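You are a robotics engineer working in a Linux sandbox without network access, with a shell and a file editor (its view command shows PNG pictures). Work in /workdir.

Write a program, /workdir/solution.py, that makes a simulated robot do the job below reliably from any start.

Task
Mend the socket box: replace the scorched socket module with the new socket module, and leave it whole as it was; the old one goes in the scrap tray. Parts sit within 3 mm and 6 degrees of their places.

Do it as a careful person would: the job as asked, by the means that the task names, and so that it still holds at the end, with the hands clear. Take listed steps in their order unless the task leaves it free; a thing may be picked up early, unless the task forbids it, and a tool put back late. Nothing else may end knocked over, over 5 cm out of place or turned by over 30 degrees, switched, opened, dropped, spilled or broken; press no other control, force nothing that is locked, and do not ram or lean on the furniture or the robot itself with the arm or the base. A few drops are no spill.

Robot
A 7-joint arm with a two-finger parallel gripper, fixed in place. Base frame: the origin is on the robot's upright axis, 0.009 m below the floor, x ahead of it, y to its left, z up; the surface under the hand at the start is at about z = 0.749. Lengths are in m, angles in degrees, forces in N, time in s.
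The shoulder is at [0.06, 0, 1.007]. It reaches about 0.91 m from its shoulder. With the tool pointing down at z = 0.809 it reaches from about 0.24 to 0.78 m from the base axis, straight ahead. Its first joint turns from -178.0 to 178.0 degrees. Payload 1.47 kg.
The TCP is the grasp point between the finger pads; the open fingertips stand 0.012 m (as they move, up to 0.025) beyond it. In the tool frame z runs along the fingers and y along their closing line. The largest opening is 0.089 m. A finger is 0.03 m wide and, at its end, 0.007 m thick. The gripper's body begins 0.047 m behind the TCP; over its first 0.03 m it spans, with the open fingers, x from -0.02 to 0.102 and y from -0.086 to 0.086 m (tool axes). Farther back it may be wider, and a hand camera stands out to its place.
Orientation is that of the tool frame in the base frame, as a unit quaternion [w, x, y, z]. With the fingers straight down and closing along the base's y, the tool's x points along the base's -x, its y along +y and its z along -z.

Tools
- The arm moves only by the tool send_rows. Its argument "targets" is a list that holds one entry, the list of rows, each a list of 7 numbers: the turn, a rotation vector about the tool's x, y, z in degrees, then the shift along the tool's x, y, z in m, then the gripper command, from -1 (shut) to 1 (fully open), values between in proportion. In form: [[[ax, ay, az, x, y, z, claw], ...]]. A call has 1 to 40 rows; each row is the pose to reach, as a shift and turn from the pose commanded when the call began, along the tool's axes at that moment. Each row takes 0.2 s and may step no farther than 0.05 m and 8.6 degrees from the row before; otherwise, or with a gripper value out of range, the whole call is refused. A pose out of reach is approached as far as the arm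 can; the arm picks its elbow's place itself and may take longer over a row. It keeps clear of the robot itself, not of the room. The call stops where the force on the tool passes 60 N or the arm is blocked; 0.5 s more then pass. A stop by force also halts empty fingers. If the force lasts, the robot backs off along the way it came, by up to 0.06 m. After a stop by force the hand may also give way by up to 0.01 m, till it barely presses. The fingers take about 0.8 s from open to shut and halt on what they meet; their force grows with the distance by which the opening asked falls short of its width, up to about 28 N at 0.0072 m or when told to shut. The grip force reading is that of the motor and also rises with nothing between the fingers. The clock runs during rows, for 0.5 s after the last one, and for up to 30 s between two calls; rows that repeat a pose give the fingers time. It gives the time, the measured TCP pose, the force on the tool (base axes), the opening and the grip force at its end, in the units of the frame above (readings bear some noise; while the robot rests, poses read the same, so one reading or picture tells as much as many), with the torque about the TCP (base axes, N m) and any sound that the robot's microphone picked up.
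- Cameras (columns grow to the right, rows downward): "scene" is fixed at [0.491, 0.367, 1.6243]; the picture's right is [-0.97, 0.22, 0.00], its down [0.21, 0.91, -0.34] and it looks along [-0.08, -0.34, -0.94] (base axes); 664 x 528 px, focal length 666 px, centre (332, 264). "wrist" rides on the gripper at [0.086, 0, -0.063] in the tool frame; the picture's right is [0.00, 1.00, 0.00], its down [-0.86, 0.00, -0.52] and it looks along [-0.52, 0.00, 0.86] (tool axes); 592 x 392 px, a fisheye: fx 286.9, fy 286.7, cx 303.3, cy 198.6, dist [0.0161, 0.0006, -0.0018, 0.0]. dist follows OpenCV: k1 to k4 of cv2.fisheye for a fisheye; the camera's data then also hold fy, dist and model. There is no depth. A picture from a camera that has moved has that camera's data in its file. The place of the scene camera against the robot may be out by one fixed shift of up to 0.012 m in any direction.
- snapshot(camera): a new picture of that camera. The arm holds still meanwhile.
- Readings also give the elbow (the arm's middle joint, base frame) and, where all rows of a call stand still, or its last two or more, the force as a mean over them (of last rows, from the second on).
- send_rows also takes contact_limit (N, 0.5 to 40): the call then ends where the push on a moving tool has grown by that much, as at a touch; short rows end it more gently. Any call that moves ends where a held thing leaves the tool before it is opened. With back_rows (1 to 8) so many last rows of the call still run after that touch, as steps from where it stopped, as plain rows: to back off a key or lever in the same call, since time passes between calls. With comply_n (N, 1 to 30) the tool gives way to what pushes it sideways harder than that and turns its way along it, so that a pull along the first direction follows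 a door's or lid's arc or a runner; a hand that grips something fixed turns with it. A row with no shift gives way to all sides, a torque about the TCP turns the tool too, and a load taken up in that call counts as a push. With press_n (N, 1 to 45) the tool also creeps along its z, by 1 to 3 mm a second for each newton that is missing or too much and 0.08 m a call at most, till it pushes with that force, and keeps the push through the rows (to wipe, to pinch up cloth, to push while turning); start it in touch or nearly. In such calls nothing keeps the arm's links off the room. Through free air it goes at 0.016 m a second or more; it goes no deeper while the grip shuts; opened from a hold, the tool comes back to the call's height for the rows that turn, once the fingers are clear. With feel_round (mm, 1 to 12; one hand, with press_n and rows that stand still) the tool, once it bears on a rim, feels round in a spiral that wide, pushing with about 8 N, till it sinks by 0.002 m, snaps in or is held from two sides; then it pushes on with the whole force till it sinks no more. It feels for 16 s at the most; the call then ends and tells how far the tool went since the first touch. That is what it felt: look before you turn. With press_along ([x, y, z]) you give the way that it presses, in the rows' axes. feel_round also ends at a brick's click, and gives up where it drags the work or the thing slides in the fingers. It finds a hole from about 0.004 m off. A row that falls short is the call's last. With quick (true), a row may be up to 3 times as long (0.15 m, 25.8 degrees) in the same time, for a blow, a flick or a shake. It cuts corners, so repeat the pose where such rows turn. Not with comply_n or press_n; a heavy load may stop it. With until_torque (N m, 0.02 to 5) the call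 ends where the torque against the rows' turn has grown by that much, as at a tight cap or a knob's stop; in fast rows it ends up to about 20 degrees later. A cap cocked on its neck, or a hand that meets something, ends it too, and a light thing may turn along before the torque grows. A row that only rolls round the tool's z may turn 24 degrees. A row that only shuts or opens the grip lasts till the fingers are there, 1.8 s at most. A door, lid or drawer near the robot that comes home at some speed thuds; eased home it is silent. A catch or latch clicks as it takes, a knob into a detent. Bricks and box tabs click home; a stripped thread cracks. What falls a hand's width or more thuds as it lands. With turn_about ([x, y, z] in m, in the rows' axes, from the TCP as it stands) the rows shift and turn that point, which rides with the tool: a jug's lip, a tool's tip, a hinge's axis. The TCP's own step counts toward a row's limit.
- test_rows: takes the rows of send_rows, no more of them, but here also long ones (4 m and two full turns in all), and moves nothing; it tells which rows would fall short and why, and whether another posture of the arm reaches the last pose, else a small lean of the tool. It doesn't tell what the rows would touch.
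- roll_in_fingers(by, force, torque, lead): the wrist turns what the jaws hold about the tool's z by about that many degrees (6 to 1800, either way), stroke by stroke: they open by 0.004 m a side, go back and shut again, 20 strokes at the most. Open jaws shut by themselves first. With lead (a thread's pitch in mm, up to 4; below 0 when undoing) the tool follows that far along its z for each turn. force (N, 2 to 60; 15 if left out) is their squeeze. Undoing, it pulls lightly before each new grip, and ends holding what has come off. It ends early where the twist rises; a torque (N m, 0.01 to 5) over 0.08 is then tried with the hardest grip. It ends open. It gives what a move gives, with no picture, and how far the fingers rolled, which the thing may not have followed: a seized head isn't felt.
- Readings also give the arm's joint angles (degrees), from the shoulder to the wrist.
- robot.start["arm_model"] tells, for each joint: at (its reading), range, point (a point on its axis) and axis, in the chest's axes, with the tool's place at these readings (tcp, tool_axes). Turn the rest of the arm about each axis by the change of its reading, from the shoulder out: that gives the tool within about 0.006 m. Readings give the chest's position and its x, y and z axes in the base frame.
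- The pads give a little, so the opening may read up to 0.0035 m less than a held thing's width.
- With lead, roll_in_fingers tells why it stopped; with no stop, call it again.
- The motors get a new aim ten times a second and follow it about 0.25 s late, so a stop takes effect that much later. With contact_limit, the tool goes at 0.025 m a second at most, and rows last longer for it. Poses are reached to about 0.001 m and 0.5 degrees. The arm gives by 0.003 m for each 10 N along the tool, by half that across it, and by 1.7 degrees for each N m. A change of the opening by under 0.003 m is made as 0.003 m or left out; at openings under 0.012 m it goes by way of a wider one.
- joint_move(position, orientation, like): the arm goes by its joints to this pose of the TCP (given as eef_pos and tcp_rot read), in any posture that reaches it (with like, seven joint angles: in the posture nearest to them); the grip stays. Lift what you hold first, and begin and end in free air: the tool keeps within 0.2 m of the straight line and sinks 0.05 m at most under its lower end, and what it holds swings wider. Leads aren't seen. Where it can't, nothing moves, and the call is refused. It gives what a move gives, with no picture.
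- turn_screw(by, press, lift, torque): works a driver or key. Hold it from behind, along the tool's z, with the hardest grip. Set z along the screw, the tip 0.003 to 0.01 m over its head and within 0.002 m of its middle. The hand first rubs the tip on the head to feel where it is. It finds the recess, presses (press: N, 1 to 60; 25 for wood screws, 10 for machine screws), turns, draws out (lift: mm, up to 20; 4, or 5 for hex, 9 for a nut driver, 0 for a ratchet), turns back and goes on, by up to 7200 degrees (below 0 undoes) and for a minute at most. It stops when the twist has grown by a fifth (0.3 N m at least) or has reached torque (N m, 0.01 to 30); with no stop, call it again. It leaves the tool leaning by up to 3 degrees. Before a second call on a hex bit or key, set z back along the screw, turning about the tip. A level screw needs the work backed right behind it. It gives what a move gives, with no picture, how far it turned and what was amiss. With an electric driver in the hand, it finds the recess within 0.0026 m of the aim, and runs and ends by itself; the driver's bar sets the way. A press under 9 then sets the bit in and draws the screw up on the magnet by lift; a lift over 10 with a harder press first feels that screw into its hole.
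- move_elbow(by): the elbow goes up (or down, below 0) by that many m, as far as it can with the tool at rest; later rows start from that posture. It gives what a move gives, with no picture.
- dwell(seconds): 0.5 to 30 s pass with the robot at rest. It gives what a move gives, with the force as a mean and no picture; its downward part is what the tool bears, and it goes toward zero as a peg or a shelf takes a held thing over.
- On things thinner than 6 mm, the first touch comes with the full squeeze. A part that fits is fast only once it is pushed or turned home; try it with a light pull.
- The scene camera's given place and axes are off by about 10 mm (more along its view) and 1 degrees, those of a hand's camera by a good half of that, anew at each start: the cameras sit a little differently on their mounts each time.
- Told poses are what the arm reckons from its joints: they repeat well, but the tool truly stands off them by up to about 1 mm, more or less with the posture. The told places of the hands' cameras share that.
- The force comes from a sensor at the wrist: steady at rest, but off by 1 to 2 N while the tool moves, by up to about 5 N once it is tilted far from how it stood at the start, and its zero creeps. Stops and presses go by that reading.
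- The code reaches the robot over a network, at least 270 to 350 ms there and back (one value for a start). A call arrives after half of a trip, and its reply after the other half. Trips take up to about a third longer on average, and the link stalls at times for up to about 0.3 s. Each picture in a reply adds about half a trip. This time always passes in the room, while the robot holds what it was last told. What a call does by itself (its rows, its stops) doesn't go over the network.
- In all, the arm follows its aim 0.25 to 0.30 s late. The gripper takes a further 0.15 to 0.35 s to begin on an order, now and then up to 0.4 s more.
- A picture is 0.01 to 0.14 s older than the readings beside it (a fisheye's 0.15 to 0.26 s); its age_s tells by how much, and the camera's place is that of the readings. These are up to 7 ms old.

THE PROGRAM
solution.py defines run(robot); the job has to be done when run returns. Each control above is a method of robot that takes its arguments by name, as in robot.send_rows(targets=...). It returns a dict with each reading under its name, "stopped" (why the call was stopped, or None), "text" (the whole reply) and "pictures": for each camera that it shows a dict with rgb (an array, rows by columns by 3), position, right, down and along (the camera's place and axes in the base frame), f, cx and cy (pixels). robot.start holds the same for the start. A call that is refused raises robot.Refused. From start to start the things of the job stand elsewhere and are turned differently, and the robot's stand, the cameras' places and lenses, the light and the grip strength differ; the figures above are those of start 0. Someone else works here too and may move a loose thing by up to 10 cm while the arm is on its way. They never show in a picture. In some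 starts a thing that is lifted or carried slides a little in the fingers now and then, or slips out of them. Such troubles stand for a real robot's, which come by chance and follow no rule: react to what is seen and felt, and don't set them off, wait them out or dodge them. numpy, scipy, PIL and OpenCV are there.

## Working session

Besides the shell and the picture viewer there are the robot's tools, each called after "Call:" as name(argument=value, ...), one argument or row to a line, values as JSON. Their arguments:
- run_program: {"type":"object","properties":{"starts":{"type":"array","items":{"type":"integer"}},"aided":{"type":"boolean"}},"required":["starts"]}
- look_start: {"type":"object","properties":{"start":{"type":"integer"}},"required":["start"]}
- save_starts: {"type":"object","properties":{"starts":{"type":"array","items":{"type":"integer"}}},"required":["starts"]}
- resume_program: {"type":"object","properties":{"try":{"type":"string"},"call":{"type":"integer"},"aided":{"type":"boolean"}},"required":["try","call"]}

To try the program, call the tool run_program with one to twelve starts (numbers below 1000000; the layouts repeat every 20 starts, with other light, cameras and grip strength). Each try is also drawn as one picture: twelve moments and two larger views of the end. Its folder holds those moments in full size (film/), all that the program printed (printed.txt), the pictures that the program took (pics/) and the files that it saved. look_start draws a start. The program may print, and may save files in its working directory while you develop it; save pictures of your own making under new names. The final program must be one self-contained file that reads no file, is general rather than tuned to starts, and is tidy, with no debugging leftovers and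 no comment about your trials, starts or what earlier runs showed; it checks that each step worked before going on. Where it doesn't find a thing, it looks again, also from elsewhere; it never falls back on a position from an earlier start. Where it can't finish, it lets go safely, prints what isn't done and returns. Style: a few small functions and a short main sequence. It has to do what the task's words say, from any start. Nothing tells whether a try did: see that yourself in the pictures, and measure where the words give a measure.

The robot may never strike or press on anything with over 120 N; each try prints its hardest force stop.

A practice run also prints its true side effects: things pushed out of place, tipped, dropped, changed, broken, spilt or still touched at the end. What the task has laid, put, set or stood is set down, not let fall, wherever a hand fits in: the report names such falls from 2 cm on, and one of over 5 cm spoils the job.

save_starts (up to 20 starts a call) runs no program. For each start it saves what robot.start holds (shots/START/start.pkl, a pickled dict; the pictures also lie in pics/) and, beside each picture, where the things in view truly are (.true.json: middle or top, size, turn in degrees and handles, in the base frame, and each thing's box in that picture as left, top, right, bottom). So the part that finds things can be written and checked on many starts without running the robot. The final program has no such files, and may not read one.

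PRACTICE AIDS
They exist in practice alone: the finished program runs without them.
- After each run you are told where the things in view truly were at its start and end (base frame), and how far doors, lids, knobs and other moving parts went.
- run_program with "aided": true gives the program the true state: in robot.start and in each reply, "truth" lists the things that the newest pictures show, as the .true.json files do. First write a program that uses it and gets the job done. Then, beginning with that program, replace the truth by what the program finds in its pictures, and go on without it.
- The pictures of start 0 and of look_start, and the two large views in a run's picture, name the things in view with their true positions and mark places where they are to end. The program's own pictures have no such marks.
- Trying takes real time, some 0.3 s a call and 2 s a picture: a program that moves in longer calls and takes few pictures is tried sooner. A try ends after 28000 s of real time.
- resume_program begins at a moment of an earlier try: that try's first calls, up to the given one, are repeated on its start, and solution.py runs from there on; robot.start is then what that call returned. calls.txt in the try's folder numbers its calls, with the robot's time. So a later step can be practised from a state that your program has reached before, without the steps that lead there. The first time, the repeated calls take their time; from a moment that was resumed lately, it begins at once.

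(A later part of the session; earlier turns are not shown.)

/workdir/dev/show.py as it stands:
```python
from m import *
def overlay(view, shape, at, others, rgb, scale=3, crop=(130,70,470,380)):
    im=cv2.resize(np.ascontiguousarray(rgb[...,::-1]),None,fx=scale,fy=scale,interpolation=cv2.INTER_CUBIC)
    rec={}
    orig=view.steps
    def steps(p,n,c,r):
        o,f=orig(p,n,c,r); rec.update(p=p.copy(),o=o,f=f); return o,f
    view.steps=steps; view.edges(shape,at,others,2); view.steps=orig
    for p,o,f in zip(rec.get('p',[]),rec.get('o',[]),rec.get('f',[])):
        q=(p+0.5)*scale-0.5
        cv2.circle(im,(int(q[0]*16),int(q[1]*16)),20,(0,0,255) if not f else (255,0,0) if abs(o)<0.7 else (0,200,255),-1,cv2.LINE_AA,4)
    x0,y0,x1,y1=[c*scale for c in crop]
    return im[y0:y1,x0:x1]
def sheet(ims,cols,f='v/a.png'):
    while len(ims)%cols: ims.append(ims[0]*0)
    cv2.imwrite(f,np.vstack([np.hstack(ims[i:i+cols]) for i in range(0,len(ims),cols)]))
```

```bash
cd /workdir && cat dev/debug.py && cat dev/x_drop.py && cat dev/build.sh dev/brief.sh
```

```text
# ======== development recorder ========
import io, pickle, builtins, time, traceback
_LOG, _SHOTS, _W, _N = io.StringIO(), [], [], [0]
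def _log(*a): builtins.print(*a, file=_LOG)
def print(*a): _log('PRINT', *a); builtins.print(*a)
def _p(m): return '%s y%.1f tilt%.1f' % (np.round(m[:3, 3] * 1000, 1).tolist(), yaw_of(m), np.degrees(np.arccos(np.clip(m[2, 2], -1, 1))))
def _d(m): return '%s %s' % (np.round(m[:3, 3] * 1000, 2).tolist(), np.round(turn_of(m), 2).tolist())
class _Rec:
    def __init__(s, r): s.r, s.start, s.Refused, s.t = r, r.start, r.Refused, 0
    def __getattr__(s, n):
        def f(**k):
            _N[0] += 1
            rep = getattr(s.r, n)(**k); w = _W[0]
            if n == 'snapshot':
                _SHOTS.append(dict(rep['pictures'][k['camera']], tool=View(rep['pictures'][k['camera']]).told @ w.camera_to_tool, bench=w.bench, width=w.arm.width, at=dict(w.at), mount=w.mount, seated=dict(w.seated), held=w.held, hold=w.hold, clutter=w.clutter, call=_N[0], truth={t['name']: t for t in rep.get('truth') or []}))
                _log('  #%d shot %d' % (_N[0], len(_SHOTS) - 1))
            elif n == 'test_rows':
                if 'would fall short' in rep: _log('  #%d SHORT' % _N[0], rep['text'][:200])
            else:
                s.t = rep['clock']
                extra = [(a, b) for a, b in rep.items() if a == 'heard' or 'out of reach' in a]
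                _log('  #%d t%.0f' % (_N[0], s.t), {a: b for a, b in k.items() if a in ('press_n', 'contact_limit')} or '', rep['eef_pos'], 'F', rep['wrist_force'], 'M', rep['moment'], 'w', rep['width'], 'g', rep['grip_force'], (rep['stopped'] or '').replace('the force on the tool changed by as much as was asked', 'touch').replace('the force on the tool passed its limit', 'LIMIT')[:70].split(';')[0], extra or '', 'elbow %.2f' % rep['elbow'][2], n if n != 'send_rows' else '', np.round(rep['joint angles']).astype(int).tolist())
            return rep
        return f
def _wrap(owner, name, after=None, before=None):
    d = globals() if owner is None else None
    f = d[name] if d else getattr(owner, name)
    def g(*a, **k):
        if before: _log(before(*a, **k))
        r = f(*a, **k)
        if after: _log(after(r, *a, **k))
        return r
    if d: d[name] = g
    else: setattr(owner, name, g)
_FITS = []
_fit = fit
def fit(*a):
    r = _fit(*a); _FITS.append(r[0] - 0.1 * (a[4] is PROPPED)); return r
def _fits():
    r = 'best %.2f of %d first %s' % (max(_FITS + [0]), len(_FITS), np.round(_FITS[:4], 2).tolist()); _FITS.clear(); return r
_wrap(Work, '__init__', lambda r, w, *a: _W.append(w) or '')
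_wrap(Work, 'locate', lambda r, w, v, n, *x: 'LOCATE %s %s %s %s' % (n, r, _fits(), _p(w.at[n]) if r else ''))
_wrap(Work, 'sight_held', lambda r, w, h: 'SIGHT %s in box %s | change of hold %s' % (w.held, _d(inv(w.at['box']) @ w.arm.tool @ w.hold), _d(inv(h) @ w.hold)))
_wrap(Arm, 'feel', lambda r, a, g, *x: '    feel %s %s' % (r, np.round(((a.tool - g) @ [0, 0, 0.023, 1])[:3] * 1000, 2).tolist()))
_wrap(None, 'calibrate', lambda r, w, *a: 'CALIB %s mount %s' % (_p(w.at['box']), _d(w.mount)))
_wrap(None, 'pick', before=lambda w, n, m: 'PICK %s cost %.1f lean %.0f turn %.0f w %.3f -> %s %s' % (n, m.cost, lean_of(m.tool), wrist_turn(m.tool), m.width, m.place, _p(inv(w.at['box']) @ m.target)))
_wrap(None, 'insert', before=lambda w, n: 'INSERT ' + n)
_wrap(None, 'set_down', before=lambda w, n, m: 'SETDOWN ' + n)
_wrap(None, 'press', lambda r, w, n: 'PRESSED %s %s %.1f' % (n, r, 1000 * w.seated[n]), lambda w, n: 'PRESS ' + n)
_wrap(Work, 'seat', lambda r, w, n: 'SEAT %s %.1f %s' % (n, 1000 * w.seated[n], w.arm.heard))
_run = run
def run(robot):
    t = time.process_time()
    try:
        _run(_Rec(robot))
    except Exception:
        _log(traceback.format_exc()); raise
    finally:
        _log('CPU %.0f' % (time.process_time() - t))
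        pickle.dump(_SHOTS, open('shots.pkl', 'wb')); open('log.txt', 'w').write(_LOG.getvalue())
_send = Arm.send
_DROPS = {}
_R = []
def _dropping(self, poses, **options):
    w = _W[0]
    if not _R: _R.append(np.random.default_rng(int(self.robot.start["pictures"]["wrist"]["rgb"].sum()) + SEED))
    if self.pinch and not options and w.held and self.opening == 0 and not np.allclose(poses[0], poses[-1]):
        k = int(_R[0].integers(len(poses)))
        x, y, z = (inv(w.at["box"]) @ poses[k] @ w.hold)[:3, 3]
        key = (w.held, "new module" in w.seated)
        if -0.2 < x < 0.15 and abs(y) < 0.11 and _DROPS.get(key, 0) < NDROP and _R[0].random() < (0.15 if np.hypot(x, y) < 0.01 else 0.8):
            _DROPS[key] = _DROPS.get(key, 0) + 1
            _send(self, poses[:k + 1])
            _log("DROP", w.held, np.round(np.array([x, y, z]) * 1000))
            self.opening, self.pinch = self.width + 0.01, 0.0
            _send(self, [self.aim] * 2); self.grip(0.0)
            raise Trouble("test drop")
    return _send(self, poses, **options)
Arm.send = _dropping
def _truth(n):
    t = _SHOTS[-1]['truth'].get({'frame': 'cover frame', 'new module': 'new socket module', 'old module': 'scorched socket module'}[n]); w = _W[0]
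    at = w.pose_of(n); mid = apply(at, sum(bounds(SHAPES[n])) / 2)
    return 'RECOVERED %s shot %d mid %s' % (n, len(_SHOTS) - 1, np.round(apply(inv(w.at['box']), mid) * 1000)) + (' err %.1f true tilt %s' % (1000 * norm(mid - t['centre']), t['tilt']) if t else ' NOT IN VIEW')
_wrap(None, 'recover', lambda r, w, n: _truth(n))
SEED, NDROP = 0, 1
cd /workdir; cat dev/p1.py dev/p2.py dev/p3.py > dev/m.py; cat dev/m.py dev/debug.py > solution.py; python3 -c "import ast;ast.parse(open('solution.py').read())"; wc -l dev/m.py
for r in "$@"; do echo "== $r"; grep -v '^ \|^CALIB\|^$\|^SETTLE True\|^SETDOWN\|^PRESS \|^INSERT' runs/$r/log.txt | awk 'BEGIN{p=0} /LOCATE tray/{p=1} p' | grep -v 'LOCATE box True best 0.[5-9]' | sed 's/ first \[[^]]*\]//; s/change of hold/dh/; s/new module/new/; s/old module/old/; s/ True best//' | cut -c1-170; grep -c "SHORT" runs/$r/log.txt; done
```

```bash
cd /workdir && sh dev/build.sh && cat dev/m.py dev/debug.py dev/x_drop.py > solution.py
```

```text
1043 dev/m.py
```

Call:
run_program(
  starts=[32,36,37,38],
  aided=true,
)

```text
start 32: the program ran to its end; ended at 418 s after 297 calls; force stops 0; side effects: none; picture: runs/041_start32/film.png
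truly, at the start (base frame, m): switch module middle [0.459, 0.422, 0.811], turned -45.0 degrees; new socket module middle [0.702, 0.335, 0.748], turned -129.0 degrees; lamp module middle [0.497, 0.385, 0.811], turned -45.0 degrees; cover frame middle [0.478, 0.403, 0.817], turned -45.0 degrees; scorched socket module middle [0.478, 0.403, 0.811], turned -45.0 degrees; mod scrap top [0.327, 0.553, 0.739], turned -45.0 degrees; scrap tray middle [0.327, 0.553, 0.747], turned -45.0 degrees
truly, at the end (base frame, m): switch module middle [0.46, 0.421, 0.811], turned -45.0 degrees; new socket module middle [0.479, 0.403, 0.811], turned -45.0 degrees; lamp module middle [0.497, 0.384, 0.811], turned -45.0 degrees; cover frame middle [0.479, 0.403, 0.817], turned -45.0 degrees; scorched socket module middle [0.328, 0.554, 0.754], turned -46.0 degrees; mod scrap top [0.327, 0.554, 0.739], turned -45.0 degrees; socket block middle [0.479, 0.403, 0.772], turned -45.0 degrees; scrap tray middle [0.327, 0.554, 0.747], turned -45.0 degrees; rubber damper middle [0.664, 0.24, 0.74], turned 135.0 degrees; rubber damper middle [0.622, 0.198, 0.74], turned 135.0 degrees; rubber damper middle [0.7, 0.205, 0.74], turned 135.0 degrees; rubber damper middle [0.658, 0.162, 0.74], turned 135.0 degrees; square fan middle [0.762, 0.122, 0.747], turned -42.0 degrees
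Setback: the new module is not where it was.
Setback: a part slipped in the fingers.
Setback: test drop.
The socket box is mended.

start 36: the program ran to its end; ended at 126 s after 75 calls; force stops 0; side effects: mod burnt was dropped, not set down; picture: runs/041_start36/film.png
truly, at the start (base frame, m): switch module middle [0.541, -0.065, 0.812], turned -91.0 degrees; new socket module middle [0.382, -0.242, 0.749], turned 82.0 degrees; lamp module middle [0.541, -0.118, 0.812], turned -91.0 degrees; cover frame middle [0.541, -0.092, 0.818], turned -91.0 degrees; scorched socket module middle [0.541, -0.092, 0.812], turned -91.0 degrees; mod scrap top [0.545, 0.121, 0.74], turned -91.0 degrees; scrap tray middle [0.545, 0.121, 0.749], turned -91.0 degrees
truly, at the end (base frame, m): switch module middle [0.541, -0.066, 0.812], turned -91.0 degrees; new socket module middle [0.382, -0.242, 0.749], turned 82.0 degrees; lamp module middle [0.54, -0.118, 0.812], turned -91.0 degrees; cover frame middle [0.38, 0.131, 0.744], turned -91.0 degrees; scorched socket module middle [0.542, 0.049, 0.76], turned -82.0 degrees; mod scrap top [0.545, 0.122, 0.74], turned -91.0 degrees; socket block middle [0.541, -0.092, 0.773], turned -91.0 degrees; scrap tray middle [0.545, 0.122, 0.749], turned -91.0 degrees; rubber damper middle [0.552, -0.339, 0.741], turned 89.0 degrees; rubber damper middle [0.492, -0.338, 0.741], turned 89.0 degrees
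Setback: test drop.
Setback: there is no way to take the old module to the tray.
Setback: there is no way to take the old module to the tray.
Setback: there is no way to take the old module to the tray.
Setback: there is no way to take the old module to the tray.
Setback: there is no way to take the old module to the tray.
Setback: there is no way to take the old module to the tray.
Setback: there is no way to take the old module to the tray.
Stopped: too many setbacks. Not done: put the scorched module in the scrap tray; fit the new module; put the cover frame back.

start 37: the program ran to its end; ended at 746 s after 476 calls; force stops 0; side effects: none; picture: runs/041_start37/film.png
truly, at the start (base frame, m): switch module middle [0.441, 0.521, 0.822], turned -37.0 degrees; new socket module middle [0.476, 0.282, 0.759], turned 89.0 degrees; lamp module middle [0.483, 0.489, 0.822], turned -37.0 degrees; cover frame middle [0.462, 0.505, 0.828], turned -37.0 degrees; scorched socket module middle [0.462, 0.505, 0.822], turned -37.0 degrees; mod scrap top [0.292, 0.634, 0.75], turned -37.0 degrees; socket block middle [0.462, 0.505, 0.783], turned -37.0 degrees
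truly, at the end (base frame, m): switch module middle [0.441, 0.52, 0.822], turned -37.0 degrees; new socket module middle [0.462, 0.504, 0.822], turned -37.0 degrees; lamp module middle [0.483, 0.488, 0.822], turned -37.0 degrees; cover frame middle [0.462, 0.504, 0.828], turned 143.0 degrees; scorched socket module middle [0.291, 0.635, 0.765], turned 143.0 degrees; mod scrap top [0.292, 0.634, 0.75], turned -37.0 degrees; socket block middle [0.462, 0.504, 0.783], turned -37.0 degrees; scrap tray middle [0.292, 0.634, 0.759], turned -37.0 degrees; rubber damper middle [0.668, 0.367, 0.751], turned 143.0 degrees; rubber damper middle [0.632, 0.32, 0.751], turned 143.0 degrees; rubber damper middle [0.708, 0.337, 0.751], turned 143.0 degrees; rubber damper middle [0.671, 0.289, 0.751], turned 143.0 degrees
Setback: test drop.
Setback: the frame is not where it was.
Setback: the frame is not where it was.
Setback: test drop.
Setback: test drop.
Setback: test drop.
The socket box is mended.

start 38: the program ran to its end; ended at 247 s after 168 calls; force stops 0; side effects: none; picture: runs/041_start38/film.png
truly, at the start (base frame, m): switch module middle [0.426, 0.543, 0.811], turned -42.0 degrees; new socket module middle [0.537, 0.326, 0.748], turned 162.0 degrees; lamp module middle [0.466, 0.507, 0.811], turned -42.0 degrees; cover frame middle [0.446, 0.525, 0.817], turned -42.0 degrees; scorched socket module middle [0.446, 0.525, 0.811], turned -42.0 degrees; mod scrap top [0.287, 0.667, 0.739], turned -42.0 degrees
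truly, at the end (base frame, m): switch module middle [0.426, 0.542, 0.811], turned -42.0 degrees; lamp module middle [0.465, 0.507, 0.811], turned -42.0 degrees; cover frame middle [0.333, 0.489, 0.743], turned -44.0 degrees; scorched socket module middle [0.446, 0.525, 0.811], turned -42.0 degrees; mod scrap top [0.287, 0.667, 0.739], turned -42.0 degrees; socket block middle [0.446, 0.525, 0.772], turned -42.0 degrees; scrap tray middle [0.287, 0.667, 0.748], turned -42.0 degrees; rubber damper middle [0.6, 0.327, 0.74], turned 138.0 degrees; rubber damper middle [0.64, 0.371, 0.74], turned 138.0 degrees; rubber damper middle [0.637, 0.293, 0.74], turned 138.0 degrees; rubber damper middle [0.677, 0.338, 0.74], turned 138.0 degrees
Setback: test drop.
Setback: the fingers missed the frame.
Setback: the fingers missed the frame.
Setback: the fingers missed the frame.
Setback: the fingers missed the frame.
Setback: the fingers missed the frame.
Setback: the fingers missed the frame.
Setback: the fingers missed the frame.
Stopped: too many setbacks. Not done: take the cover frame off; put the scorched module in the scrap tray; fit the new module; put the cover frame back.
```

```bash
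cd /workdir && sh dev/brief.sh 041_start36 041_start38
```

```text
== 041_start36
LOCATE tray 0.72 of 2 [543.2, 121.9, 735.3] y89.3 tilt0.1
LOCATE new 0.77 of 4 [381.6, -240.2, 748.6] y82.3 tilt89.9
PICK frame cost 3.4 lean -0 turn 100 w 0.060 -> bench [-220.0, -165.0, -74.2] y0.0 tilt0.0
PICK old cost 0.3 lean 35 turn 99 w 0.048 -> tray [-214.0, -1.8, -57.7] y-0.0 tilt0.1
DROP old [-54.   0.  52.]
PRINT Setback: test drop.
LOCATE old 0.68 of 17 [543.5, 48.7, 759.8] y-93.7 tilt89.9
RECOVERED old shot 9 mid [-141.   -1.  -51.] err 0.8 true tilt 90
PRINT Setback: there is no way to take the old to the tray.
PRINT Setback: there is no way to take the old to the tray.
PRINT Setback: there is no way to take the old to the tray.
PRINT Setback: there is no way to take the old to the tray.
PRINT Setback: there is no way to take the old to the tray.
PRINT Setback: there is no way to take the old to the tray.
PRINT Setback: there is no way to take the old to the tray.
PRINT Stopped: too many setbacks. Not done: put the scorched module in the scrap tray; fit the new; put the cover frame back.
CPU 22
0
== 041_start38
LOCATE tray 0.66 of 2 [286.0, 665.9, 734.4] y-41.3 tilt0.1
LOCATE new 0.70 of 4 [535.9, 327.2, 747.6] y-18.2 tilt89.9
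PICK frame cost 2.4 lean 0 turn 265 w 0.060 -> bench [-180.0, -165.0, -74.2] y0.0 tilt0.0
DROP frame [-39. -37.  37.]
PRINT Setback: test drop.
LOCATE frame 0.71 of 13 [325.2, 473.8, 748.7] y-49.3 tilt180.0
RECOVERED frame shot 8 mid [ -56. -117.  -68.] err 2.3 true tilt 180
PICK frame cost 10.1 lean 0 turn 249 w 0.009 -> bench [-180.0, -165.0, -59.2] y0.0 tilt179.9
LOCATE frame 0.69 of 1 [326.3, 475.0, 750.2] y-49.3 tilt179.8
LOCATE frame 0.70 of 2 [327.5, 476.2, 749.7] y-49.0 tilt179.9
RECOVERED frame shot 10 mid [ -57. -114.  -68.] err 1.2 true tilt 180
PRINT Setback: the fingers missed the frame.
PICK frame cost 10.5 lean 0 turn 156 w 0.012 -> bench [-180.0, -199.9, -59.2] y-0.0 tilt179.7
LOCATE frame 0.72 of 1 [327.5, 476.3, 750.2] y-49.1 tilt180.0
LOCATE frame 0.72 of 2 [330.4, 473.5, 750.1] y-48.6 tilt179.9
RECOVERED frame shot 12 mid [ -52. -115.  -65.] err 0.9 true tilt 180
PRINT Setback: the fingers missed the frame.
PICK frame cost 10.5 lean 15 turn 166 w 0.012 -> bench [-220.0, -164.8, -59.2] y-0.0 tilt179.3
LOCATE frame 0.64 of 1 [330.0, 473.4, 749.7] y-48.6 tilt179.9
LOCATE frame 0.61 of 2 [327.1, 476.2, 749.8] y-48.7 tilt179.9
RECOVERED frame shot 14 mid [ -57. -114.  -67.] err 1.4 true tilt 180
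PRINT Setback: the fingers missed the frame.
PICK frame cost 11.3 lean 15 turn 69 w 0.009 -> bench [-180.0, -165.0, -59.2] y-0.0 tilt179.8
LOCATE frame 0.66 of 1 [327.4, 476.9, 749.9] y-48.7 tilt179.9
LOCATE frame 0.71 of 8 [333.2, 481.8, 749.9] y-48.5 tilt179.9
RECOVERED frame shot 16 mid [ -55. -107.  -66.] NOT IN VIEW
PRINT Setback: the fingers missed the frame.
PICK frame cost 11.2 lean 0 turn 70 w 0.009 -> bench [-180.0, -200.0, -59.2] y-0.0 tilt179.8
LOCATE frame 0.67 of 1 [333.1, 481.9, 749.8] y-48.6 tilt180.0
LOCATE frame 0.70 of 2 [334.2, 483.2, 749.9] y-46.8 tilt179.9
RECOVERED frame shot 18 mid [ -56. -105.  -67.] err 0.7 true tilt 180
PRINT Setback: the fingers missed the frame.
PICK frame cost 12.1 lean 30 turn 167 w 0.012 -> bench [-180.0, -200.0, -59.2] y-0.0 tilt179.8
LOCATE frame 0.64 of 1 [334.4, 482.7, 749.7] y-46.9 tilt179.8
LOCATE frame 0.64 of 2 [330.7, 485.8, 749.7] y-46.7 tilt179.9
RECOVERED frame shot 20 mid [ -60. -105.  -66.] NOT IN VIEW
PRINT Setback: the fingers missed the frame.
PICK frame cost 12.4 lean 30 turn 253 w 0.009 -> bench [-220.0, -165.0, -59.2] y-0.0 tilt179.8
LOCATE frame 0.70 of 1 [331.1, 486.0, 750.1] y-46.7 tilt179.9
LOCATE frame 0.67 of 2 [332.3, 489.0, 749.8] y-43.4 tilt179.9
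RECOVERED frame shot 22 mid [ -62. -102.  -67.] err 1.0 true tilt 180
PRINT Setback: the fingers missed the frame.
PRINT Stopped: too many setbacks. Not done: take the cover frame off; put the scorched module in the scrap tray; fit the new; put the cover frame back.
CPU 29
0
```

View /workdir/runs/041_start38/film.png

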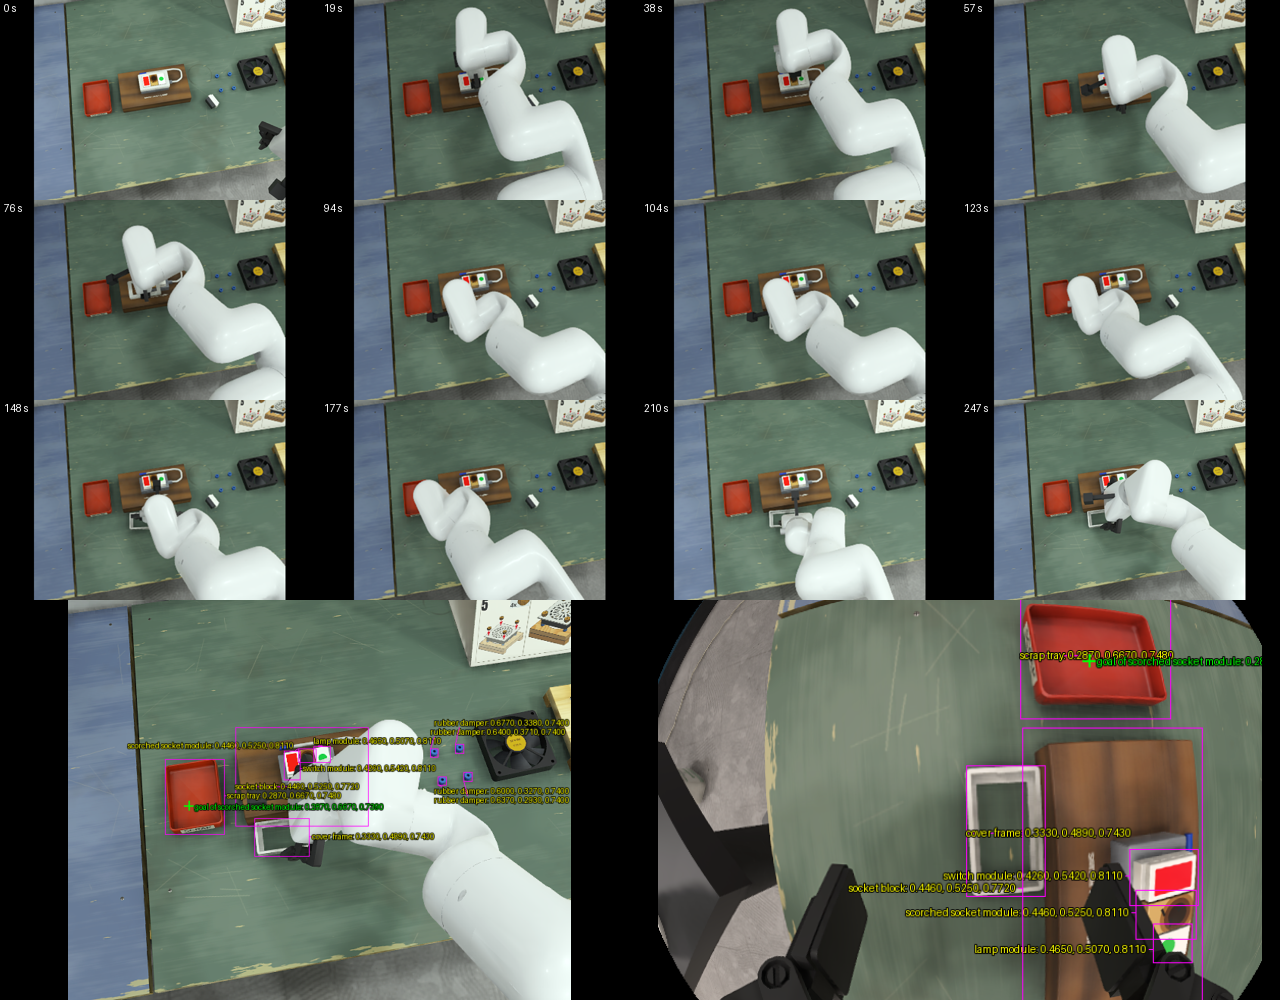

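```bash
cd /workdir && grep -n "PICK\| g [12][0-9]\.\|feel" runs/041_start38/log.txt | cut -c1-170 | tail -50; sh dev/brief.sh 041_start37 041_start32
```

```text
24:  #17 t38  [0.4456, 0.5246, 0.8767] F [0.3, 0.1, -0.3] M [-0.01, 0.03, 0.01] w 0.0 g 19.0   elbow 1.19  [42, 42, 17, 74, -12, 66, 12]
25:  #18 t41 {'contact_limit': 4.0} [0.4459, 0.5244, 0.8508] F [-0.2, -0.4, 0.7] M [0.0, 0.02, 0.01] w 0.0 g 19.3 stopped in row 11: touch  elbow 1.19  [42, 44, 17, 75, -
26:    feel True [0.01, -0.28, 8.76]
28:  #20 t43  [0.4459, 0.5251, 0.89] F [-0.5, -0.9, -0.3] M [0.15, -0.08, 0.01] w 0.0 g 19.2   elbow 1.19  [42, 41, 17, 72, -12, 68, 12]
35:PICK frame cost 2.4 lean 0 turn 265 w 0.060 -> bench [-180.0, -165.0, -74.2] y0.0 tilt0.0
44:    feel False [-0.65, 0.42, -0.6]
45:  #39 t70  [0.4458, 0.5252, 0.8316] F [-0.4, -0.4, -0.2] M [0.06, -0.05, 0.01] w 0.06 g 23.2   elbow 1.17  [35, 47, 28, 76, -22, 62, -73]
46:  #40 t72 {'press_n': 7.0} [0.4448, 0.5256, 0.8587] F [-0.2, 0.4, -0.4] M [-0.05, -0.02, 0.0] w 0.06 g 23.1  [('heard', 'pop')] elbow 1.18  [35, 45, 28, 74, -21, 66, -
47:  #42 t74  [0.4469, 0.5239, 0.8717] F [0.0, -0.4, -0.6] M [0.05, 0.01, 0.01] w 0.06 g 23.6   elbow 1.18  [35, 44, 28, 73, -21, 67, -74]
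49:  #44 t76  [0.3927, 0.5231, 0.8685] F [-0.2, -0.6, -0.6] M [0.09, -0.03, 0.01] w 0.06 g 24.1   elbow 1.21  [35, 38, 30, 85, -20, 62, -69]
52:  #46 t80  [0.3932, 0.523, 0.8683] F [0.1, 0.0, -0.1] M [-0.01, 0.02, 0.0] w 0.0 g 19.6   elbow 1.21  [35, 38, 30, 85, -20, 62, -69]
54:  #48 t81  [0.3935, 0.523, 0.9085] F [-0.3, -0.2, -0.2] M [0.03, -0.05, -0.01] w 0.0 g 19.5   elbow 1.22  [35, 36, 31, 82, -19, 68, -70]
62:PICK frame cost 10.1 lean 0 turn 249 w 0.009 -> bench [-180.0, -165.0, -59.2] y0.0 tilt179.9
68:    feel False [0.02, -0.64, 0.1]
69:  #60 t101  [0.3068, 0.4577, 0.7638] F [-0.1, 0.0, -0.2] M [-0.02, -0.02, 0.0] w 0.004 g 21.2   elbow 1.24  [35, 31, 28, 116, -23, 38, -53]
79:PICK frame cost 10.5 lean 0 turn 156 w 0.012 -> bench [-180.0, -199.9, -59.2] y-0.0 tilt179.7
86:    feel False [0.35, -0.15, 0.8]
87:  #76 t123  [0.2975, 0.5109, 0.7634] F [-0.1, -0.6, -0.5] M [0.09, 0.0, 0.0] w 0.004 g 21.8   elbow 1.22  [52, 35, 15, 106, -13, 41, 32]
97:PICK frame cost 10.5 lean 15 turn 166 w 0.012 -> bench [-220.0, -164.8, -59.2] y-0.0 tilt179.3
103:    feel False [0.48, 0.36, 0.51]
104:  #90 t142  [0.3558, 0.4346, 0.7662] F [0.0, 0.2, 0.4] M [-0.03, 0.08, 0.02] w 0.004 g 21.3   elbow 1.25  [48, 24, 7, 128, -24, 15, 35]
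114:PICK frame cost 11.3 lean 15 turn 69 w 0.009 -> bench [-180.0, -165.0, -59.2] y-0.0 tilt179.8
123:    feel False [0.06, -0.3, -0.7]
124:  #110 t168  [0.3037, 0.4651, 0.7663] F [-0.3, -0.1, 0.5] M [0.11, -0.09, 0.02] w 0.004 g 21.9   elbow 1.23  [66, 31, 1, 109, -19, 48, 129]
134:PICK frame cost 11.2 lean 0 turn 70 w 0.009 -> bench [-180.0, -200.0, -59.2] y-0.0 tilt179.8
140:    feel False [0.11, -0.16, 0.02]
141:  #124 t188  [0.3129, 0.4636, 0.763] F [-1.8, -2.9, 1.0] M [0.08, -0.01, 0.11] w 0.004 g 21.9   elbow 1.24  [56, 29, 5, 115, -4, 37, 112]
151:PICK frame cost 12.1 lean 30 turn 167 w 0.012 -> bench [-180.0, -200.0, -59.2] y-0.0 tilt179.8
159:    feel False [-0.12, 0.74, 0.3]
160:  #142 t212  [0.3569, 0.4409, 0.7677] F [0.6, 0.3, 1.1] M [-0.08, 0.12, 0.04] w 0.004 g 22.2   elbow 1.24  [83, 30, -36, 130, -68, -12, 82]
170:PICK frame cost 12.4 lean 30 turn 253 w 0.009 -> bench [-220.0, -165.0, -59.2] y-0.0 tilt179.8
179:    feel False [0.63, -0.01, -0.62]
180:  #162 t238  [0.3204, 0.4585, 0.7674] F [-1.9, -1.6, 2.5] M [-0.09, -0.12, 0.18] w 0.004 g 21.4   elbow 1.22  [11, 37, 43, 120, 12, 29, -97]
== 041_start37
LOCATE tray 0.76 of 2 [292.5, 634.2, 745.2] y-36.2 tilt0.1
LOCATE new 0.81 of 4 [477.9, 283.4, 758.7] y89.0 tilt89.9
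PICK frame cost 2.4 lean -0 turn 91 w 0.060 -> bench [-180.0, -165.0, -74.2] y0.0 tilt0.1
DROP frame [-40. -37.  36.]
PRINT Setback: test drop.
LOCATE frame 0.62 of 14 [350.4, 427.8, 760.3] y-36.0 tilt180.0
RECOVERED frame shot 8 mid [ -43. -129.  -68.] err 1.3 true tilt 180
PICK frame cost 10.1 lean -0 turn 88 w 0.009 -> bench [-180.1, -165.0, -59.2] y0.0 tilt179.7
LOCATE frame 0.75 of 6 [335.3, 432.5, 761.0] y-35.5 tilt179.9
PRINT Setback: the frame is not where it was.
PICK frame cost 10.1 lean -0 turn 87 w 0.009 -> bench [-180.1, -165.0, -59.2] y0.0 tilt179.7
LOCATE frame False best 0.01 of 14 
LOCATE frame 0.80 of 14 [254.7, 454.6, 761.0] y-32.9 tilt180.0
PRINT Setback: the frame is not where it was.
PICK frame cost 3.4 lean 0 turn 80 w 0.060 -> bench [-220.1, -165.0, -59.2] y0.0 tilt179.7
LOCATE frame 0.74 of 1 [254.5, 453.8, 761.2] y-32.9 tilt179.9
PICK old cost 1.1 lean 35 turn 272 w 0.048 -> tray [-213.3, 1.9, -59.1] y0.0 tilt0.3
DROP old [-107.    0.   51.]
PRINT Setback: test drop.
LOCATE old False best 0.48 of 49 
LOCATE old 0.69 of 7 [396.0, 571.9, 804.4] y-19.0 tilt0.1
RECOVERED old shot 15 mid [-93.  13. -15.] NOT IN VIEW
PICK old cost 1.4 lean 35 turn 101 w 0.048 -> tray [-213.2, 0.5, -58.5] y180.0 tilt0.2
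LOCATE old 0.43 of 50 [396.2, 572.6, 803.1] y-19.1 tilt0.1
LOCATE tray 0.66 of 1 [292.6, 634.9, 746.3] y-36.9 tilt0.1
LOCATE old 0.63 of 1 [291.4, 635.7, 762.7] y142.5 tilt0.0
PICK new cost 43.0 lean -0 turn 235 w 0.048 -> bench [18.2, -165.0, -61.5] y180.0 tilt89.9
LOCATE new 0.69 of 1 [476.8, 282.4, 757.3] y89.5 tilt89.9
PICK new cost 25.4 lean 55 turn 277 w 0.048 -> bench [20.0, -165.0, -60.7] y180.0 tilt0.2
LOCATE new 0.83 of 1 [377.9, 364.1, 757.9] y143.1 tilt90.0
PICK new cost 1.2 lean 35 turn 275 w 0.048 -> box [0.0, 0.0, 0.0] y0.0 tilt0.0
LOCATE new 0.87 of 1 [383.5, 359.5, 759.7] y143.5 tilt0.1
DROP new [ -17. -105.   83.]
PRINT Setback: test drop.
LOCATE new 0.57 of 57 [431.6, 401.6, 761.2] y-26.7 tilt175.0
RECOVERED new shot 22 mid [  38. -101.  -61.] NOT IN VIEW
PICK new cost 66.9 lean 25 turn 196 w 0.026 -> bench [20.0, -165.0, -57.2] y-0.0 tilt179.9
LOCATE new 0.61 of 7 [432.2, 401.0, 760.9] y-27.1 tilt175.1
PICK new cost 45.9 lean 55 turn 277 w 0.048 -> bench [18.3, -165.0, -61.4] y-0.0 tilt90.0
LOCATE new 0.70 of 1 [379.4, 362.3, 762.9] y-37.4 tilt180.0
PICK new cost 25.4 lean 55 turn 277 w 0.048 -> bench [20.0, -165.0, -60.7] y-0.0 tilt0.1
LOCATE new 0.81 of 1 [377.7, 363.1, 758.2] y-37.0 tilt90.1
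PICK new cost 0.1 lean 35 turn 275 w 0.048 -> box [0.0, 0.0, 0.0] y0.0 tilt0.0
LOCATE new 0.87 of 1 [379.6, 361.1, 759.5] y-37.1 tilt0.1
SIGHT new in box [-0.41, 0.6, 39.53] [-0.15, 0.35, 0.19] | dh [0.57, -0.04, -0.37] [0.03, 0.58, -0.15]
SIGHT new in box [-0.03, 0.96, 22.52] [0.24, 0.26, -0.28] | dh [0.55, -0.04, -0.33] [0.03, 0.54, -0.16]
SEAT new 4.1 thud
PRESSED new None 0.4
PICK frame cost 46.4 lean 55 turn 249 w 0.060 -> bench [-147.4, -164.9, -22.2] y0.0 tilt90.1
LOCATE frame 0.78 of 1 [187.5, 505.3, 761.2] y-37.0 tilt180.0
PICK frame cost 28.7 lean 55 turn 258 w 0.060 -> bench [-180.0, -165.0, -74.2] y0.0 tilt0.2
LOCATE frame 0.54 of 40 [245.9, 462.1, 797.4] y-37.0 tilt90.0
PICK frame cost 0.1 lean -0 turn 251 w 0.060 -> box [0.0, 0.0, 0.0] y-0.0 tilt0.0
LOCATE frame 0.69 of 7 [223.8, 476.6, 746.2] y-36.4 tilt0.2
DROP frame [-39. -36.  37.]
PRINT Setback: test drop.
LOCATE box 0.48 of 7 [463.0, 505.7, 819.6] y-37.0 tilt0.2
LOCATE frame False best 0.49 of 37 
LOCATE frame 0.52 of 40 [411.9, 484.7, 809.8] y-40.2 tilt39.4
RECOVERED frame shot 34 mid [-28. -52.  -4.] err 1.4 true tilt 43
PICK frame cost 40.3 lean 15 turn 85 w 0.009 -> bench [-180.0, -165.0, -74.2] y0.0 tilt0.2
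LOCATE frame 0.66 of 7 [412.9, 485.7, 812.2] y-40.2 tilt39.5
PICK frame cost 0.1 lean 0 turn 71 w 0.060 -> box [0.0, -0.0, 0.0] y0.0 tilt0.0
LOCATE frame 0.77 of 1 [220.2, 483.1, 747.0] y-36.4 tilt0.0
SIGHT frame in box [0.55, 1.33, 37.14] [0.3, -0.08, 0.04] | dh [0.65, 0.09, -0.46] [-0.03, -0.01, 0.23]
SIGHT frame in box [-1.37, 0.7, 10.9] [-0.21, 0.44, 0.26] | dh [0.18, 0.32, -1.07] [-0.13, 0.36, 0.35]
SEAT frame 2.0 
PRESSED frame None 0.9
PRINT The socket box is mended.
CPU 93
0
== 041_start32
LOCATE tray 0.77 of 2 [328.1, 559.7, 734.6] y-45.1 tilt0.1
LOCATE new 0.85 of 4 [699.4, 330.6, 747.4] y50.7 tilt89.9
PICK frame cost 2.5 lean -0 turn 90 w 0.060 -> bench [-180.0, -165.0, -74.2] y-0.0 tilt0.0
PICK old cost 0.9 lean 35 turn 90 w 0.048 -> tray [-216.9, 0.4, -57.2] y-0.0 tilt0.0
LOCATE tray 0.62 of 1 [327.7, 554.1, 735.3] y-45.7 tilt0.1
LOCATE old 0.65 of 1 [328.6, 555.4, 751.9] y-46.7 tilt0.0
PICK new cost 44.5 lean 15 turn 204 w 0.048 -> bench [21.8, -165.0, -61.5] y-180.0 tilt89.9
LOCATE new 0.85 of 1 [701.0, 333.8, 746.9] y50.2 tilt90.0
PICK new cost 26.3 lean 55 turn 90 w 0.048 -> bench [20.0, -165.0, -60.7] y-180.0 tilt0.2
LOCATE new 0.79 of 1 [374.4, 274.8, 747.1] y133.5 tilt90.3
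PICK new cost 1.2 lean 35 turn 93 w 0.048 -> box [0.0, 0.0, 0.0] y-0.0 tilt0.0
LOCATE new 0.80 of 1 [373.2, 276.4, 748.0] y132.7 tilt0.1
PRINT Setback: the new is not where it was.
PICK new cost 0.0 lean 35 turn 91 w 0.048 -> box [0.0, 0.0, 0.0] y-0.0 tilt0.0
LOCATE new 0.83 of 3 [373.5, 276.0, 748.0] y-47.0 tilt0.1
PRINT Setback: a part slipped in the fingers.
LOCATE new 0.88 of 8 [420.6, 315.2, 748.8] y-28.8 tilt0.1
RECOVERED new shot 15 mid [  21. -105.  -59.] err 2.8 true tilt 0
PICK new cost 27.1 lean 30 turn 201 w 0.025 -> bench [20.0, -164.9, -60.7] y0.0 tilt0.3
LOCATE new 0.84 of 1 [418.8, 313.1, 748.0] y-28.7 tilt0.0
PICK new cost 0.5 lean 35 turn 92 w 0.048 -> box [-0.0, 0.0, -0.0] y-0.0 tilt0.0
LOCATE new 0.83 of 3 [377.7, 275.2, 747.9] y-47.0 tilt0.0
SIGHT new in box [1.65, 2.54, 40.43] [-0.25, -0.56, -0.36] | dh [-0.29, 0.57, -0.26] [0.04, -0.43, -0.19]
SIGHT new in box [1.06, -0.43, 22.54] [0.0, -1.17, 0.28] | dh [0.04, 0.56, 0.04] [0.01, -1.45, -0.12]
SEAT new 3.8 thud
PRESSED new None 0.6
PICK frame cost 0.5 lean 0 turn 247 w 0.060 -> box [0.0, 0.0, -0.0] y-0.0 tilt0.0
LOCATE frame 0.68 of 1 [233.6, 418.0, 735.4] y-46.7 tilt0.1
DROP frame [-40. -37.  37.]
PRINT Setback: test drop.
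LOCATE frame 0.76 of 17 [301.3, 337.4, 735.1] y-59.7 tilt0.1
RECOVERED frame shot 22 mid [ -75. -173.  -67.] err 3.8 true tilt 0
PICK frame cost 0.3 lean -0 turn 246 w 0.060 -> box [-0.0, 0.0, 0.0] y0.0 tilt0.0
LOCATE frame 0.68 of 1 [303.1, 335.2, 735.6] y-59.8 tilt0.1
SIGHT frame in box [0.03, -0.64, 40.6] [0.03, 0.06, -0.42] | dh [0.02, -0.19, -0.01] [0.03, 0.05, -0.44]
SIGHT frame in box [-0.27, 0.11, 11.02] [0.06, 0.22, 0.09] | dh [-0.03, -0.11, 0.01] [0.05, 0.15, -0.39]
SEAT frame 0.5 snap
PRESSED frame None 0.4
PRINT The socket box is mended.
CPU 31
0
```

```bash
cd /workdir && cat dev/t17.py dev/st.py dev/ed.py; grep -c "slipped" runs/03[5-9]*/log.txt runs/04*/log.txt | grep -v ":0"
```

```text
from st import *
import time
rng=np.random.default_rng(int(sys.argv[1]))
res=[]
for r in sys.argv[2:]:
    S=load(r); s=[x for x in S if 'frame' in x['at'] and 'old module' in x['at'] and x['held'] is None][0]
    for name,goal in (('frame','bench'),('old module','tray'),('new module','box')):
        n=0
        while n<40:
            w,v=state(s); w.at.pop(name)
            if name=='frame': w.seated={'new module':0.0}; w.at.pop('new module')
            x,y=rng.uniform(-0.27,0.17),rng.uniform(-0.15,0.12)
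            p=apply(w.at['box'],np.array([x,y,0])); spot=w.floor(p)[1]
            f=rng.choice([0,0,3] if name=='frame' else [0,1,1,1,2,3])
            at=stood(SHAPES[name],pose(yaw=rng.uniform(0,360))@FACES[f],spot)
            pts=apply(raised(at,0.001),outline(SHAPES[name])[0])
            if clearance(w.standing(),pts)<=0 or spot[2]>w.at['box'][2,3]-0.02: continue
            gap=clearance(w.standing(),pts[pts[:,2]>spot[2]+0.012])
            n+=1; w.at[name]=at
            best=min([mv.cost for mv in moves(w,name,goal)]+[np.inf])
            res.append((name,best<np.inf))
            if best==np.inf: print(r,name,'face',f,'x %.0f y %.0f z %.0f yaw %.0f gap %.0f'%(x*1000,y*1000,(spot[2]-w.bench)*1000,(yaw_of(footing(SHAPES[name],at)[0])-yaw_of(w.at['box']))%180,gap*1000),'r %.2f'%norm(p[:2]))
for n in ('frame','old module','new module'): print(n,np.mean([b for a,b in res if a==n]))
import sys,pickle; sys.path.insert(0,'dev')
from show import *
import m
class R: start=pickle.load(open('shots/0/start.pkl','rb'))
def load(r): return pickle.load(open(f'runs/{r}/shots.pkl','rb'))
def state(s):
    w=Work(R); w.arm.tool=s['tool']; w.arm.width=s['width']; w.at=dict(s['at']); w.mount=s['mount']
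    w.seated=type(w.seated)(s['seated'] if isinstance(s['seated'],type(w.seated)) else {k:0.0 for k in s['seated']}); w.held=s['held']; w.hold=s['hold']; w.clutter=s['clutter']; w.bench=s.get('bench') or w.foot('box')[2,3]
    w.flat=FIXTURES
    return w, View(s,w.mount)
def P(m): return '%s y%.1f tilt%.1f' % (np.round(m[:3, 3] * 1000, 1).tolist(), yaw_of(m), np.degrees(np.arccos(np.clip(m[2, 2], -1, 1))))
def sub(f, a, b):
    s = open(f).read()
    assert s.count(a) == 1, (f, s.count(a), a[:80])
    open(f, 'w').write(s.replace(a, b))
def between(f, a, b, new):
    s = open(f).read()
    assert s.count(a) == 1, (f, s.count(a), a[:80])
    i = s.index(a); j = s.index(b, i + len(a)) if b else len(s)
    open(f, 'w').write(s[:i] + new + s[j:])
P1, P2, P3, D = 'dev/p1.py', 'dev/p2.py', 'dev/p3.py', 'dev/debug.py'
runs/035_start14/log.txt:6
runs/035_start9/log.txt:1
runs/038_start15/log.txt:1
runs/038_start18/log.txt:1
runs/039_start22/log.txt:2
runs/039_start24/log.txt:1
runs/039_start26/log.txt:1
runs/039_start29/log.txt:2
runs/039_start31/log.txt:1
runs/040_start33/log.txt:4
runs/041_start32/log.txt:1
```

```bash
cd /workdir && export OMP_NUM_THREADS=1 && time python3 dev/t17.py 1 039_start20 039_start22 041_start37 039_start25 2>&1 | tail -70; grep -h -A3 "slipped" runs/038*/log.txt runs/039*/log.txt runs/040_start33/log.txt | grep -v "^  #" | head -5; for r in 038_start15 038_start18 039_start22 039_start24 039_start26 039_start29 039_start31 040_start33; do sh dev/brief.sh $r | grep -A3 "slipped" | grep -v PRINT | cut -c1-120; done
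```

```text
039_start20 old module face 0 x 82 y 91 z 0 yaw 76 gap 2 r 0.67
039_start20 old module face 1 x 140 y -106 z 0 yaw 20 gap 8 r 0.48
039_start20 old module face 0 x -11 y 90 z 0 yaw 85 gap 5 r 0.67
039_start22 new module face 3 x 155 y 47 z 0 yaw 41 gap 5 r 0.62
039_start22 new module face 3 x 61 y 104 z 0 yaw 62 gap 12 r 0.64
041_start37 frame face 3 x -119 y 28 z 45 yaw 68 gap 13 r 0.71
041_start37 frame face 0 x -113 y -7 z 45 yaw 155 gap 4 r 0.68
041_start37 frame face 0 x -212 y 5 z 3 yaw 78 gap 1 r 0.70
041_start37 old module face 1 x 58 y 103 z -0 yaw 12 gap 8 r 0.79
041_start37 old module face 1 x 46 y 98 z -0 yaw 131 gap 3 r 0.79
041_start37 old module face 1 x 138 y 89 z -0 yaw 92 gap 3 r 0.80
041_start37 old module face 1 x -203 y 97 z -0 yaw 61 gap 8 r 0.79
041_start37 old module face 1 x -205 y 92 z -0 yaw 34 gap 0 r 0.79
041_start37 old module face 3 x -44 y 106 z -0 yaw 100 gap 19 r 0.79
041_start37 old module face 0 x 21 y 104 z -0 yaw 74 gap 15 r 0.79
041_start37 old module face 2 x 34 y -92 z -0 yaw 139 gap 2 r 0.60
041_start37 new module face 1 x -93 y 19 z 45 yaw 79 gap 13 r 0.70
041_start37 new module face 1 x -108 y 1 z 45 yaw 40 gap 13 r 0.68
041_start37 new module face 0 x -10 y 96 z -0 yaw 134 gap 0 r 0.78
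041_start37 new module face 3 x 59 y 106 z -0 yaw 136 gap 10 r 0.80
041_start37 new module face 0 x -9 y 95 z -0 yaw 94 gap 10 r 0.78
041_start37 new module face 1 x -88 y -40 z 45 yaw 109 gap 13 r 0.64
041_start37 new module face 3 x -67 y -52 z 45 yaw 134 gap 6 r 0.63
041_start37 new module face 3 x -45 y 88 z -0 yaw 84 gap 3 r 0.77
041_start37 new module face 1 x -57 y 65 z 45 yaw 24 gap 13 r 0.75
041_start37 new module face 2 x -121 y 103 z -0 yaw 174 gap 16 r 0.79
041_start37 new module face 2 x -235 y 87 z -0 yaw 153 gap 3 r 0.79
041_start37 new module face 3 x -104 y -64 z 45 yaw 149 gap 13 r 0.62
041_start37 new module face 1 x 56 y 94 z -0 yaw 91 gap 9 r 0.79
041_start37 new module face 1 x -62 y 50 z 45 yaw 11 gap 6 r 0.73
041_start37 new module face 2 x -104 y 13 z 45 yaw 23 gap 12 r 0.70
041_start37 new module face 3 x -98 y 18 z 45 yaw 78 gap 13 r 0.70
039_start25 old module face 2 x -75 y 90 z 0 yaw 36 gap 1 r 0.70
039_start25 old module face 2 x 110 y -94 z 0 yaw 126 gap 6 r 0.55
039_start25 old module face 0 x -7 y 97 z 0 yaw 116 gap 6 r 0.71
039_start25 new module face 1 x -88 y 94 z 0 yaw 110 gap 3 r 0.71
039_start25 new module face 0 x -9 y -97 z 0 yaw 136 gap 1 r 0.52
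039_start25 new module face 0 x -85 y 98 z 0 yaw 141 gap 1 r 0.71
039_start25 new module face 1 x 7 y 103 z 0 yaw 42 gap 7 r 0.72
039_start25 new module face 1 x -55 y 107 z 0 yaw 55 gap 13 r 0.72
frame 0.98125
old module 0.9125
new module 0.85625
PRINT Setback: a part slipped in the fingers.
--
PRINT Setback: a part slipped in the fingers.
--
PRINT Setback: a part slipped in the fingers.
LOCATE frame 0.79 of 8 [386.5, 417.2, 733.7] y-60.4 tilt0.0
PICK frame cost 8.1 lean -0 turn 67 w 0.009 -> bench [-220.0, -165.0, -74.2] y0.0 tilt0.1
LOCATE frame 0.66 of 2 [386.8, 418.1, 733.0] y-60.4 tilt0.0
LOCATE new 0.83 of 2 [343.0, 388.6, 747.7] y-33.2 tilt90.2
PICK new cost 25.5 lean 55 turn 275 w 0.048 -> bench [20.0, -165.0, -60.7] y0.0 tilt0.1
LOCATE new 0.81 of 2 [343.6, 388.4, 747.5] y-33.3 tilt90.2
LOCATE new 0.80 of 2 [355.8, -159.9, 750.2] y88.6 tilt90.0
PICK new cost 28.7 lean 55 turn 300 w 0.048 -> bench [60.0, -165.0, -60.7] y-180.0 tilt0.1
LOCATE new 0.76 of 1 [356.0, -159.6, 749.1] y88.5 tilt90.2
--
LOCATE new 0.77 of 8 [398.4, -120.1, 749.6] y91.3 tilt90.2
PICK new cost 48.4 lean 15 turn 201 w 0.031 -> bench [60.0, -163.2, -61.5] y-90.0 tilt89.9
LOCATE new 0.73 of 1 [397.8, -120.5, 749.2] y90.6 tilt90.1
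LOCATE new 0.92 of 8 [417.4, -108.4, 750.3] y-70.1 tilt90.1
PICK new cost 26.6 lean 55 turn 309 w 0.048 -> bench [20.0, -165.0, -60.7] y-0.0 tilt0.2
LOCATE new 0.89 of 1 [417.5, -108.6, 750.5] y-69.7 tilt90.0
LOCATE new 0.87 of 13 [547.9, 168.2, 755.8] y-124.5 tilt90.1
PICK new cost 44.0 lean 0 turn 217 w 0.048 -> bench [18.2, -165.0, -61.5] y-0.0 tilt89.9
LOCATE new 0.65 of 1 [547.9, 166.9, 755.3] y-125.0 tilt90.0
LOCATE new 0.89 of 8 [397.3, -215.6, 754.7] y-175.1 tilt89.9
PICK new cost 44.2 lean -0 turn 218 w 0.048 -> bench [98.3, -165.0, -61.4] y-0.0 tilt90.0
LOCATE new 0.68 of 1 [396.5, -216.4, 753.8] y-175.6 tilt90.0
--
LOCATE new 0.77 of 8 [406.4, -254.7, 754.2] y-64.7 tilt89.9
PICK new cost 44.4 lean 0 turn 152 w 0.048 -> bench [98.2, -165.0, -61.5] y-0.0 tilt89.8
LOCATE new 0.78 of 1 [406.5, -253.5, 755.0] y-65.0 tilt90.3
LOCATE new 0.82 of 2 [486.5, 224.0, 757.4] y-55.4 tilt90.1
PICK new cost 46.7 lean -0 turn 277 w 0.048 -> bench [101.7, -164.9, -61.4] y-0.0 tilt90.1
LOCATE new 0.71 of 1 [486.6, 224.1, 756.9] y-55.4 tilt90.1
LOCATE old 0.60 of 55 [565.5, -143.1, 791.7] y-103.8 tilt0.0
RECOVERED old shot 13 mid [-98.   0. -16.] err 1.6 true tilt 0
PICK old cost 0.1 lean 35 turn 92 w 0.048 -> tray [-213.4, 0.6, -58.1] y-0.0 tilt0.2
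--
LOCATE new 0.80 of 17 [328.8, -160.7, 746.5] y68.1 tilt89.9
RECOVERED new shot 23 mid [ -27. -226.  -61.] err 1.3 true tilt 90
PICK new cost 28.3 lean 55 turn 95 w 0.048 -> bench [20.0, -165.0, -60.7] y-180.0 tilt0.1
--
LOCATE frame 0.80 of 2 [423.1, -22.5, 734.2] y-102.2 tilt0.1
RECOVERED frame shot 31 mid [-183. -167.  -65.] err 0.6 true tilt 0
PICK frame cost 0.2 lean -0 turn 261 w 0.060 -> box [0.0, 0.0, 0.0] y-0.0 tilt0.0
--
LOCATE frame 0.81 of 8 [443.0, -34.5, 734.2] y-116.0 tilt0.1
RECOVERED frame shot 33 mid [-176. -144.  -67.] err 1.1 true tilt 0
PICK frame cost 0.3 lean 0 turn 249 w 0.060 -> box [0.0, 0.0, 0.0] y-0.0 tilt0.0
real	2m39.571s
user	2m38.984s
sys	0m0.476s
```

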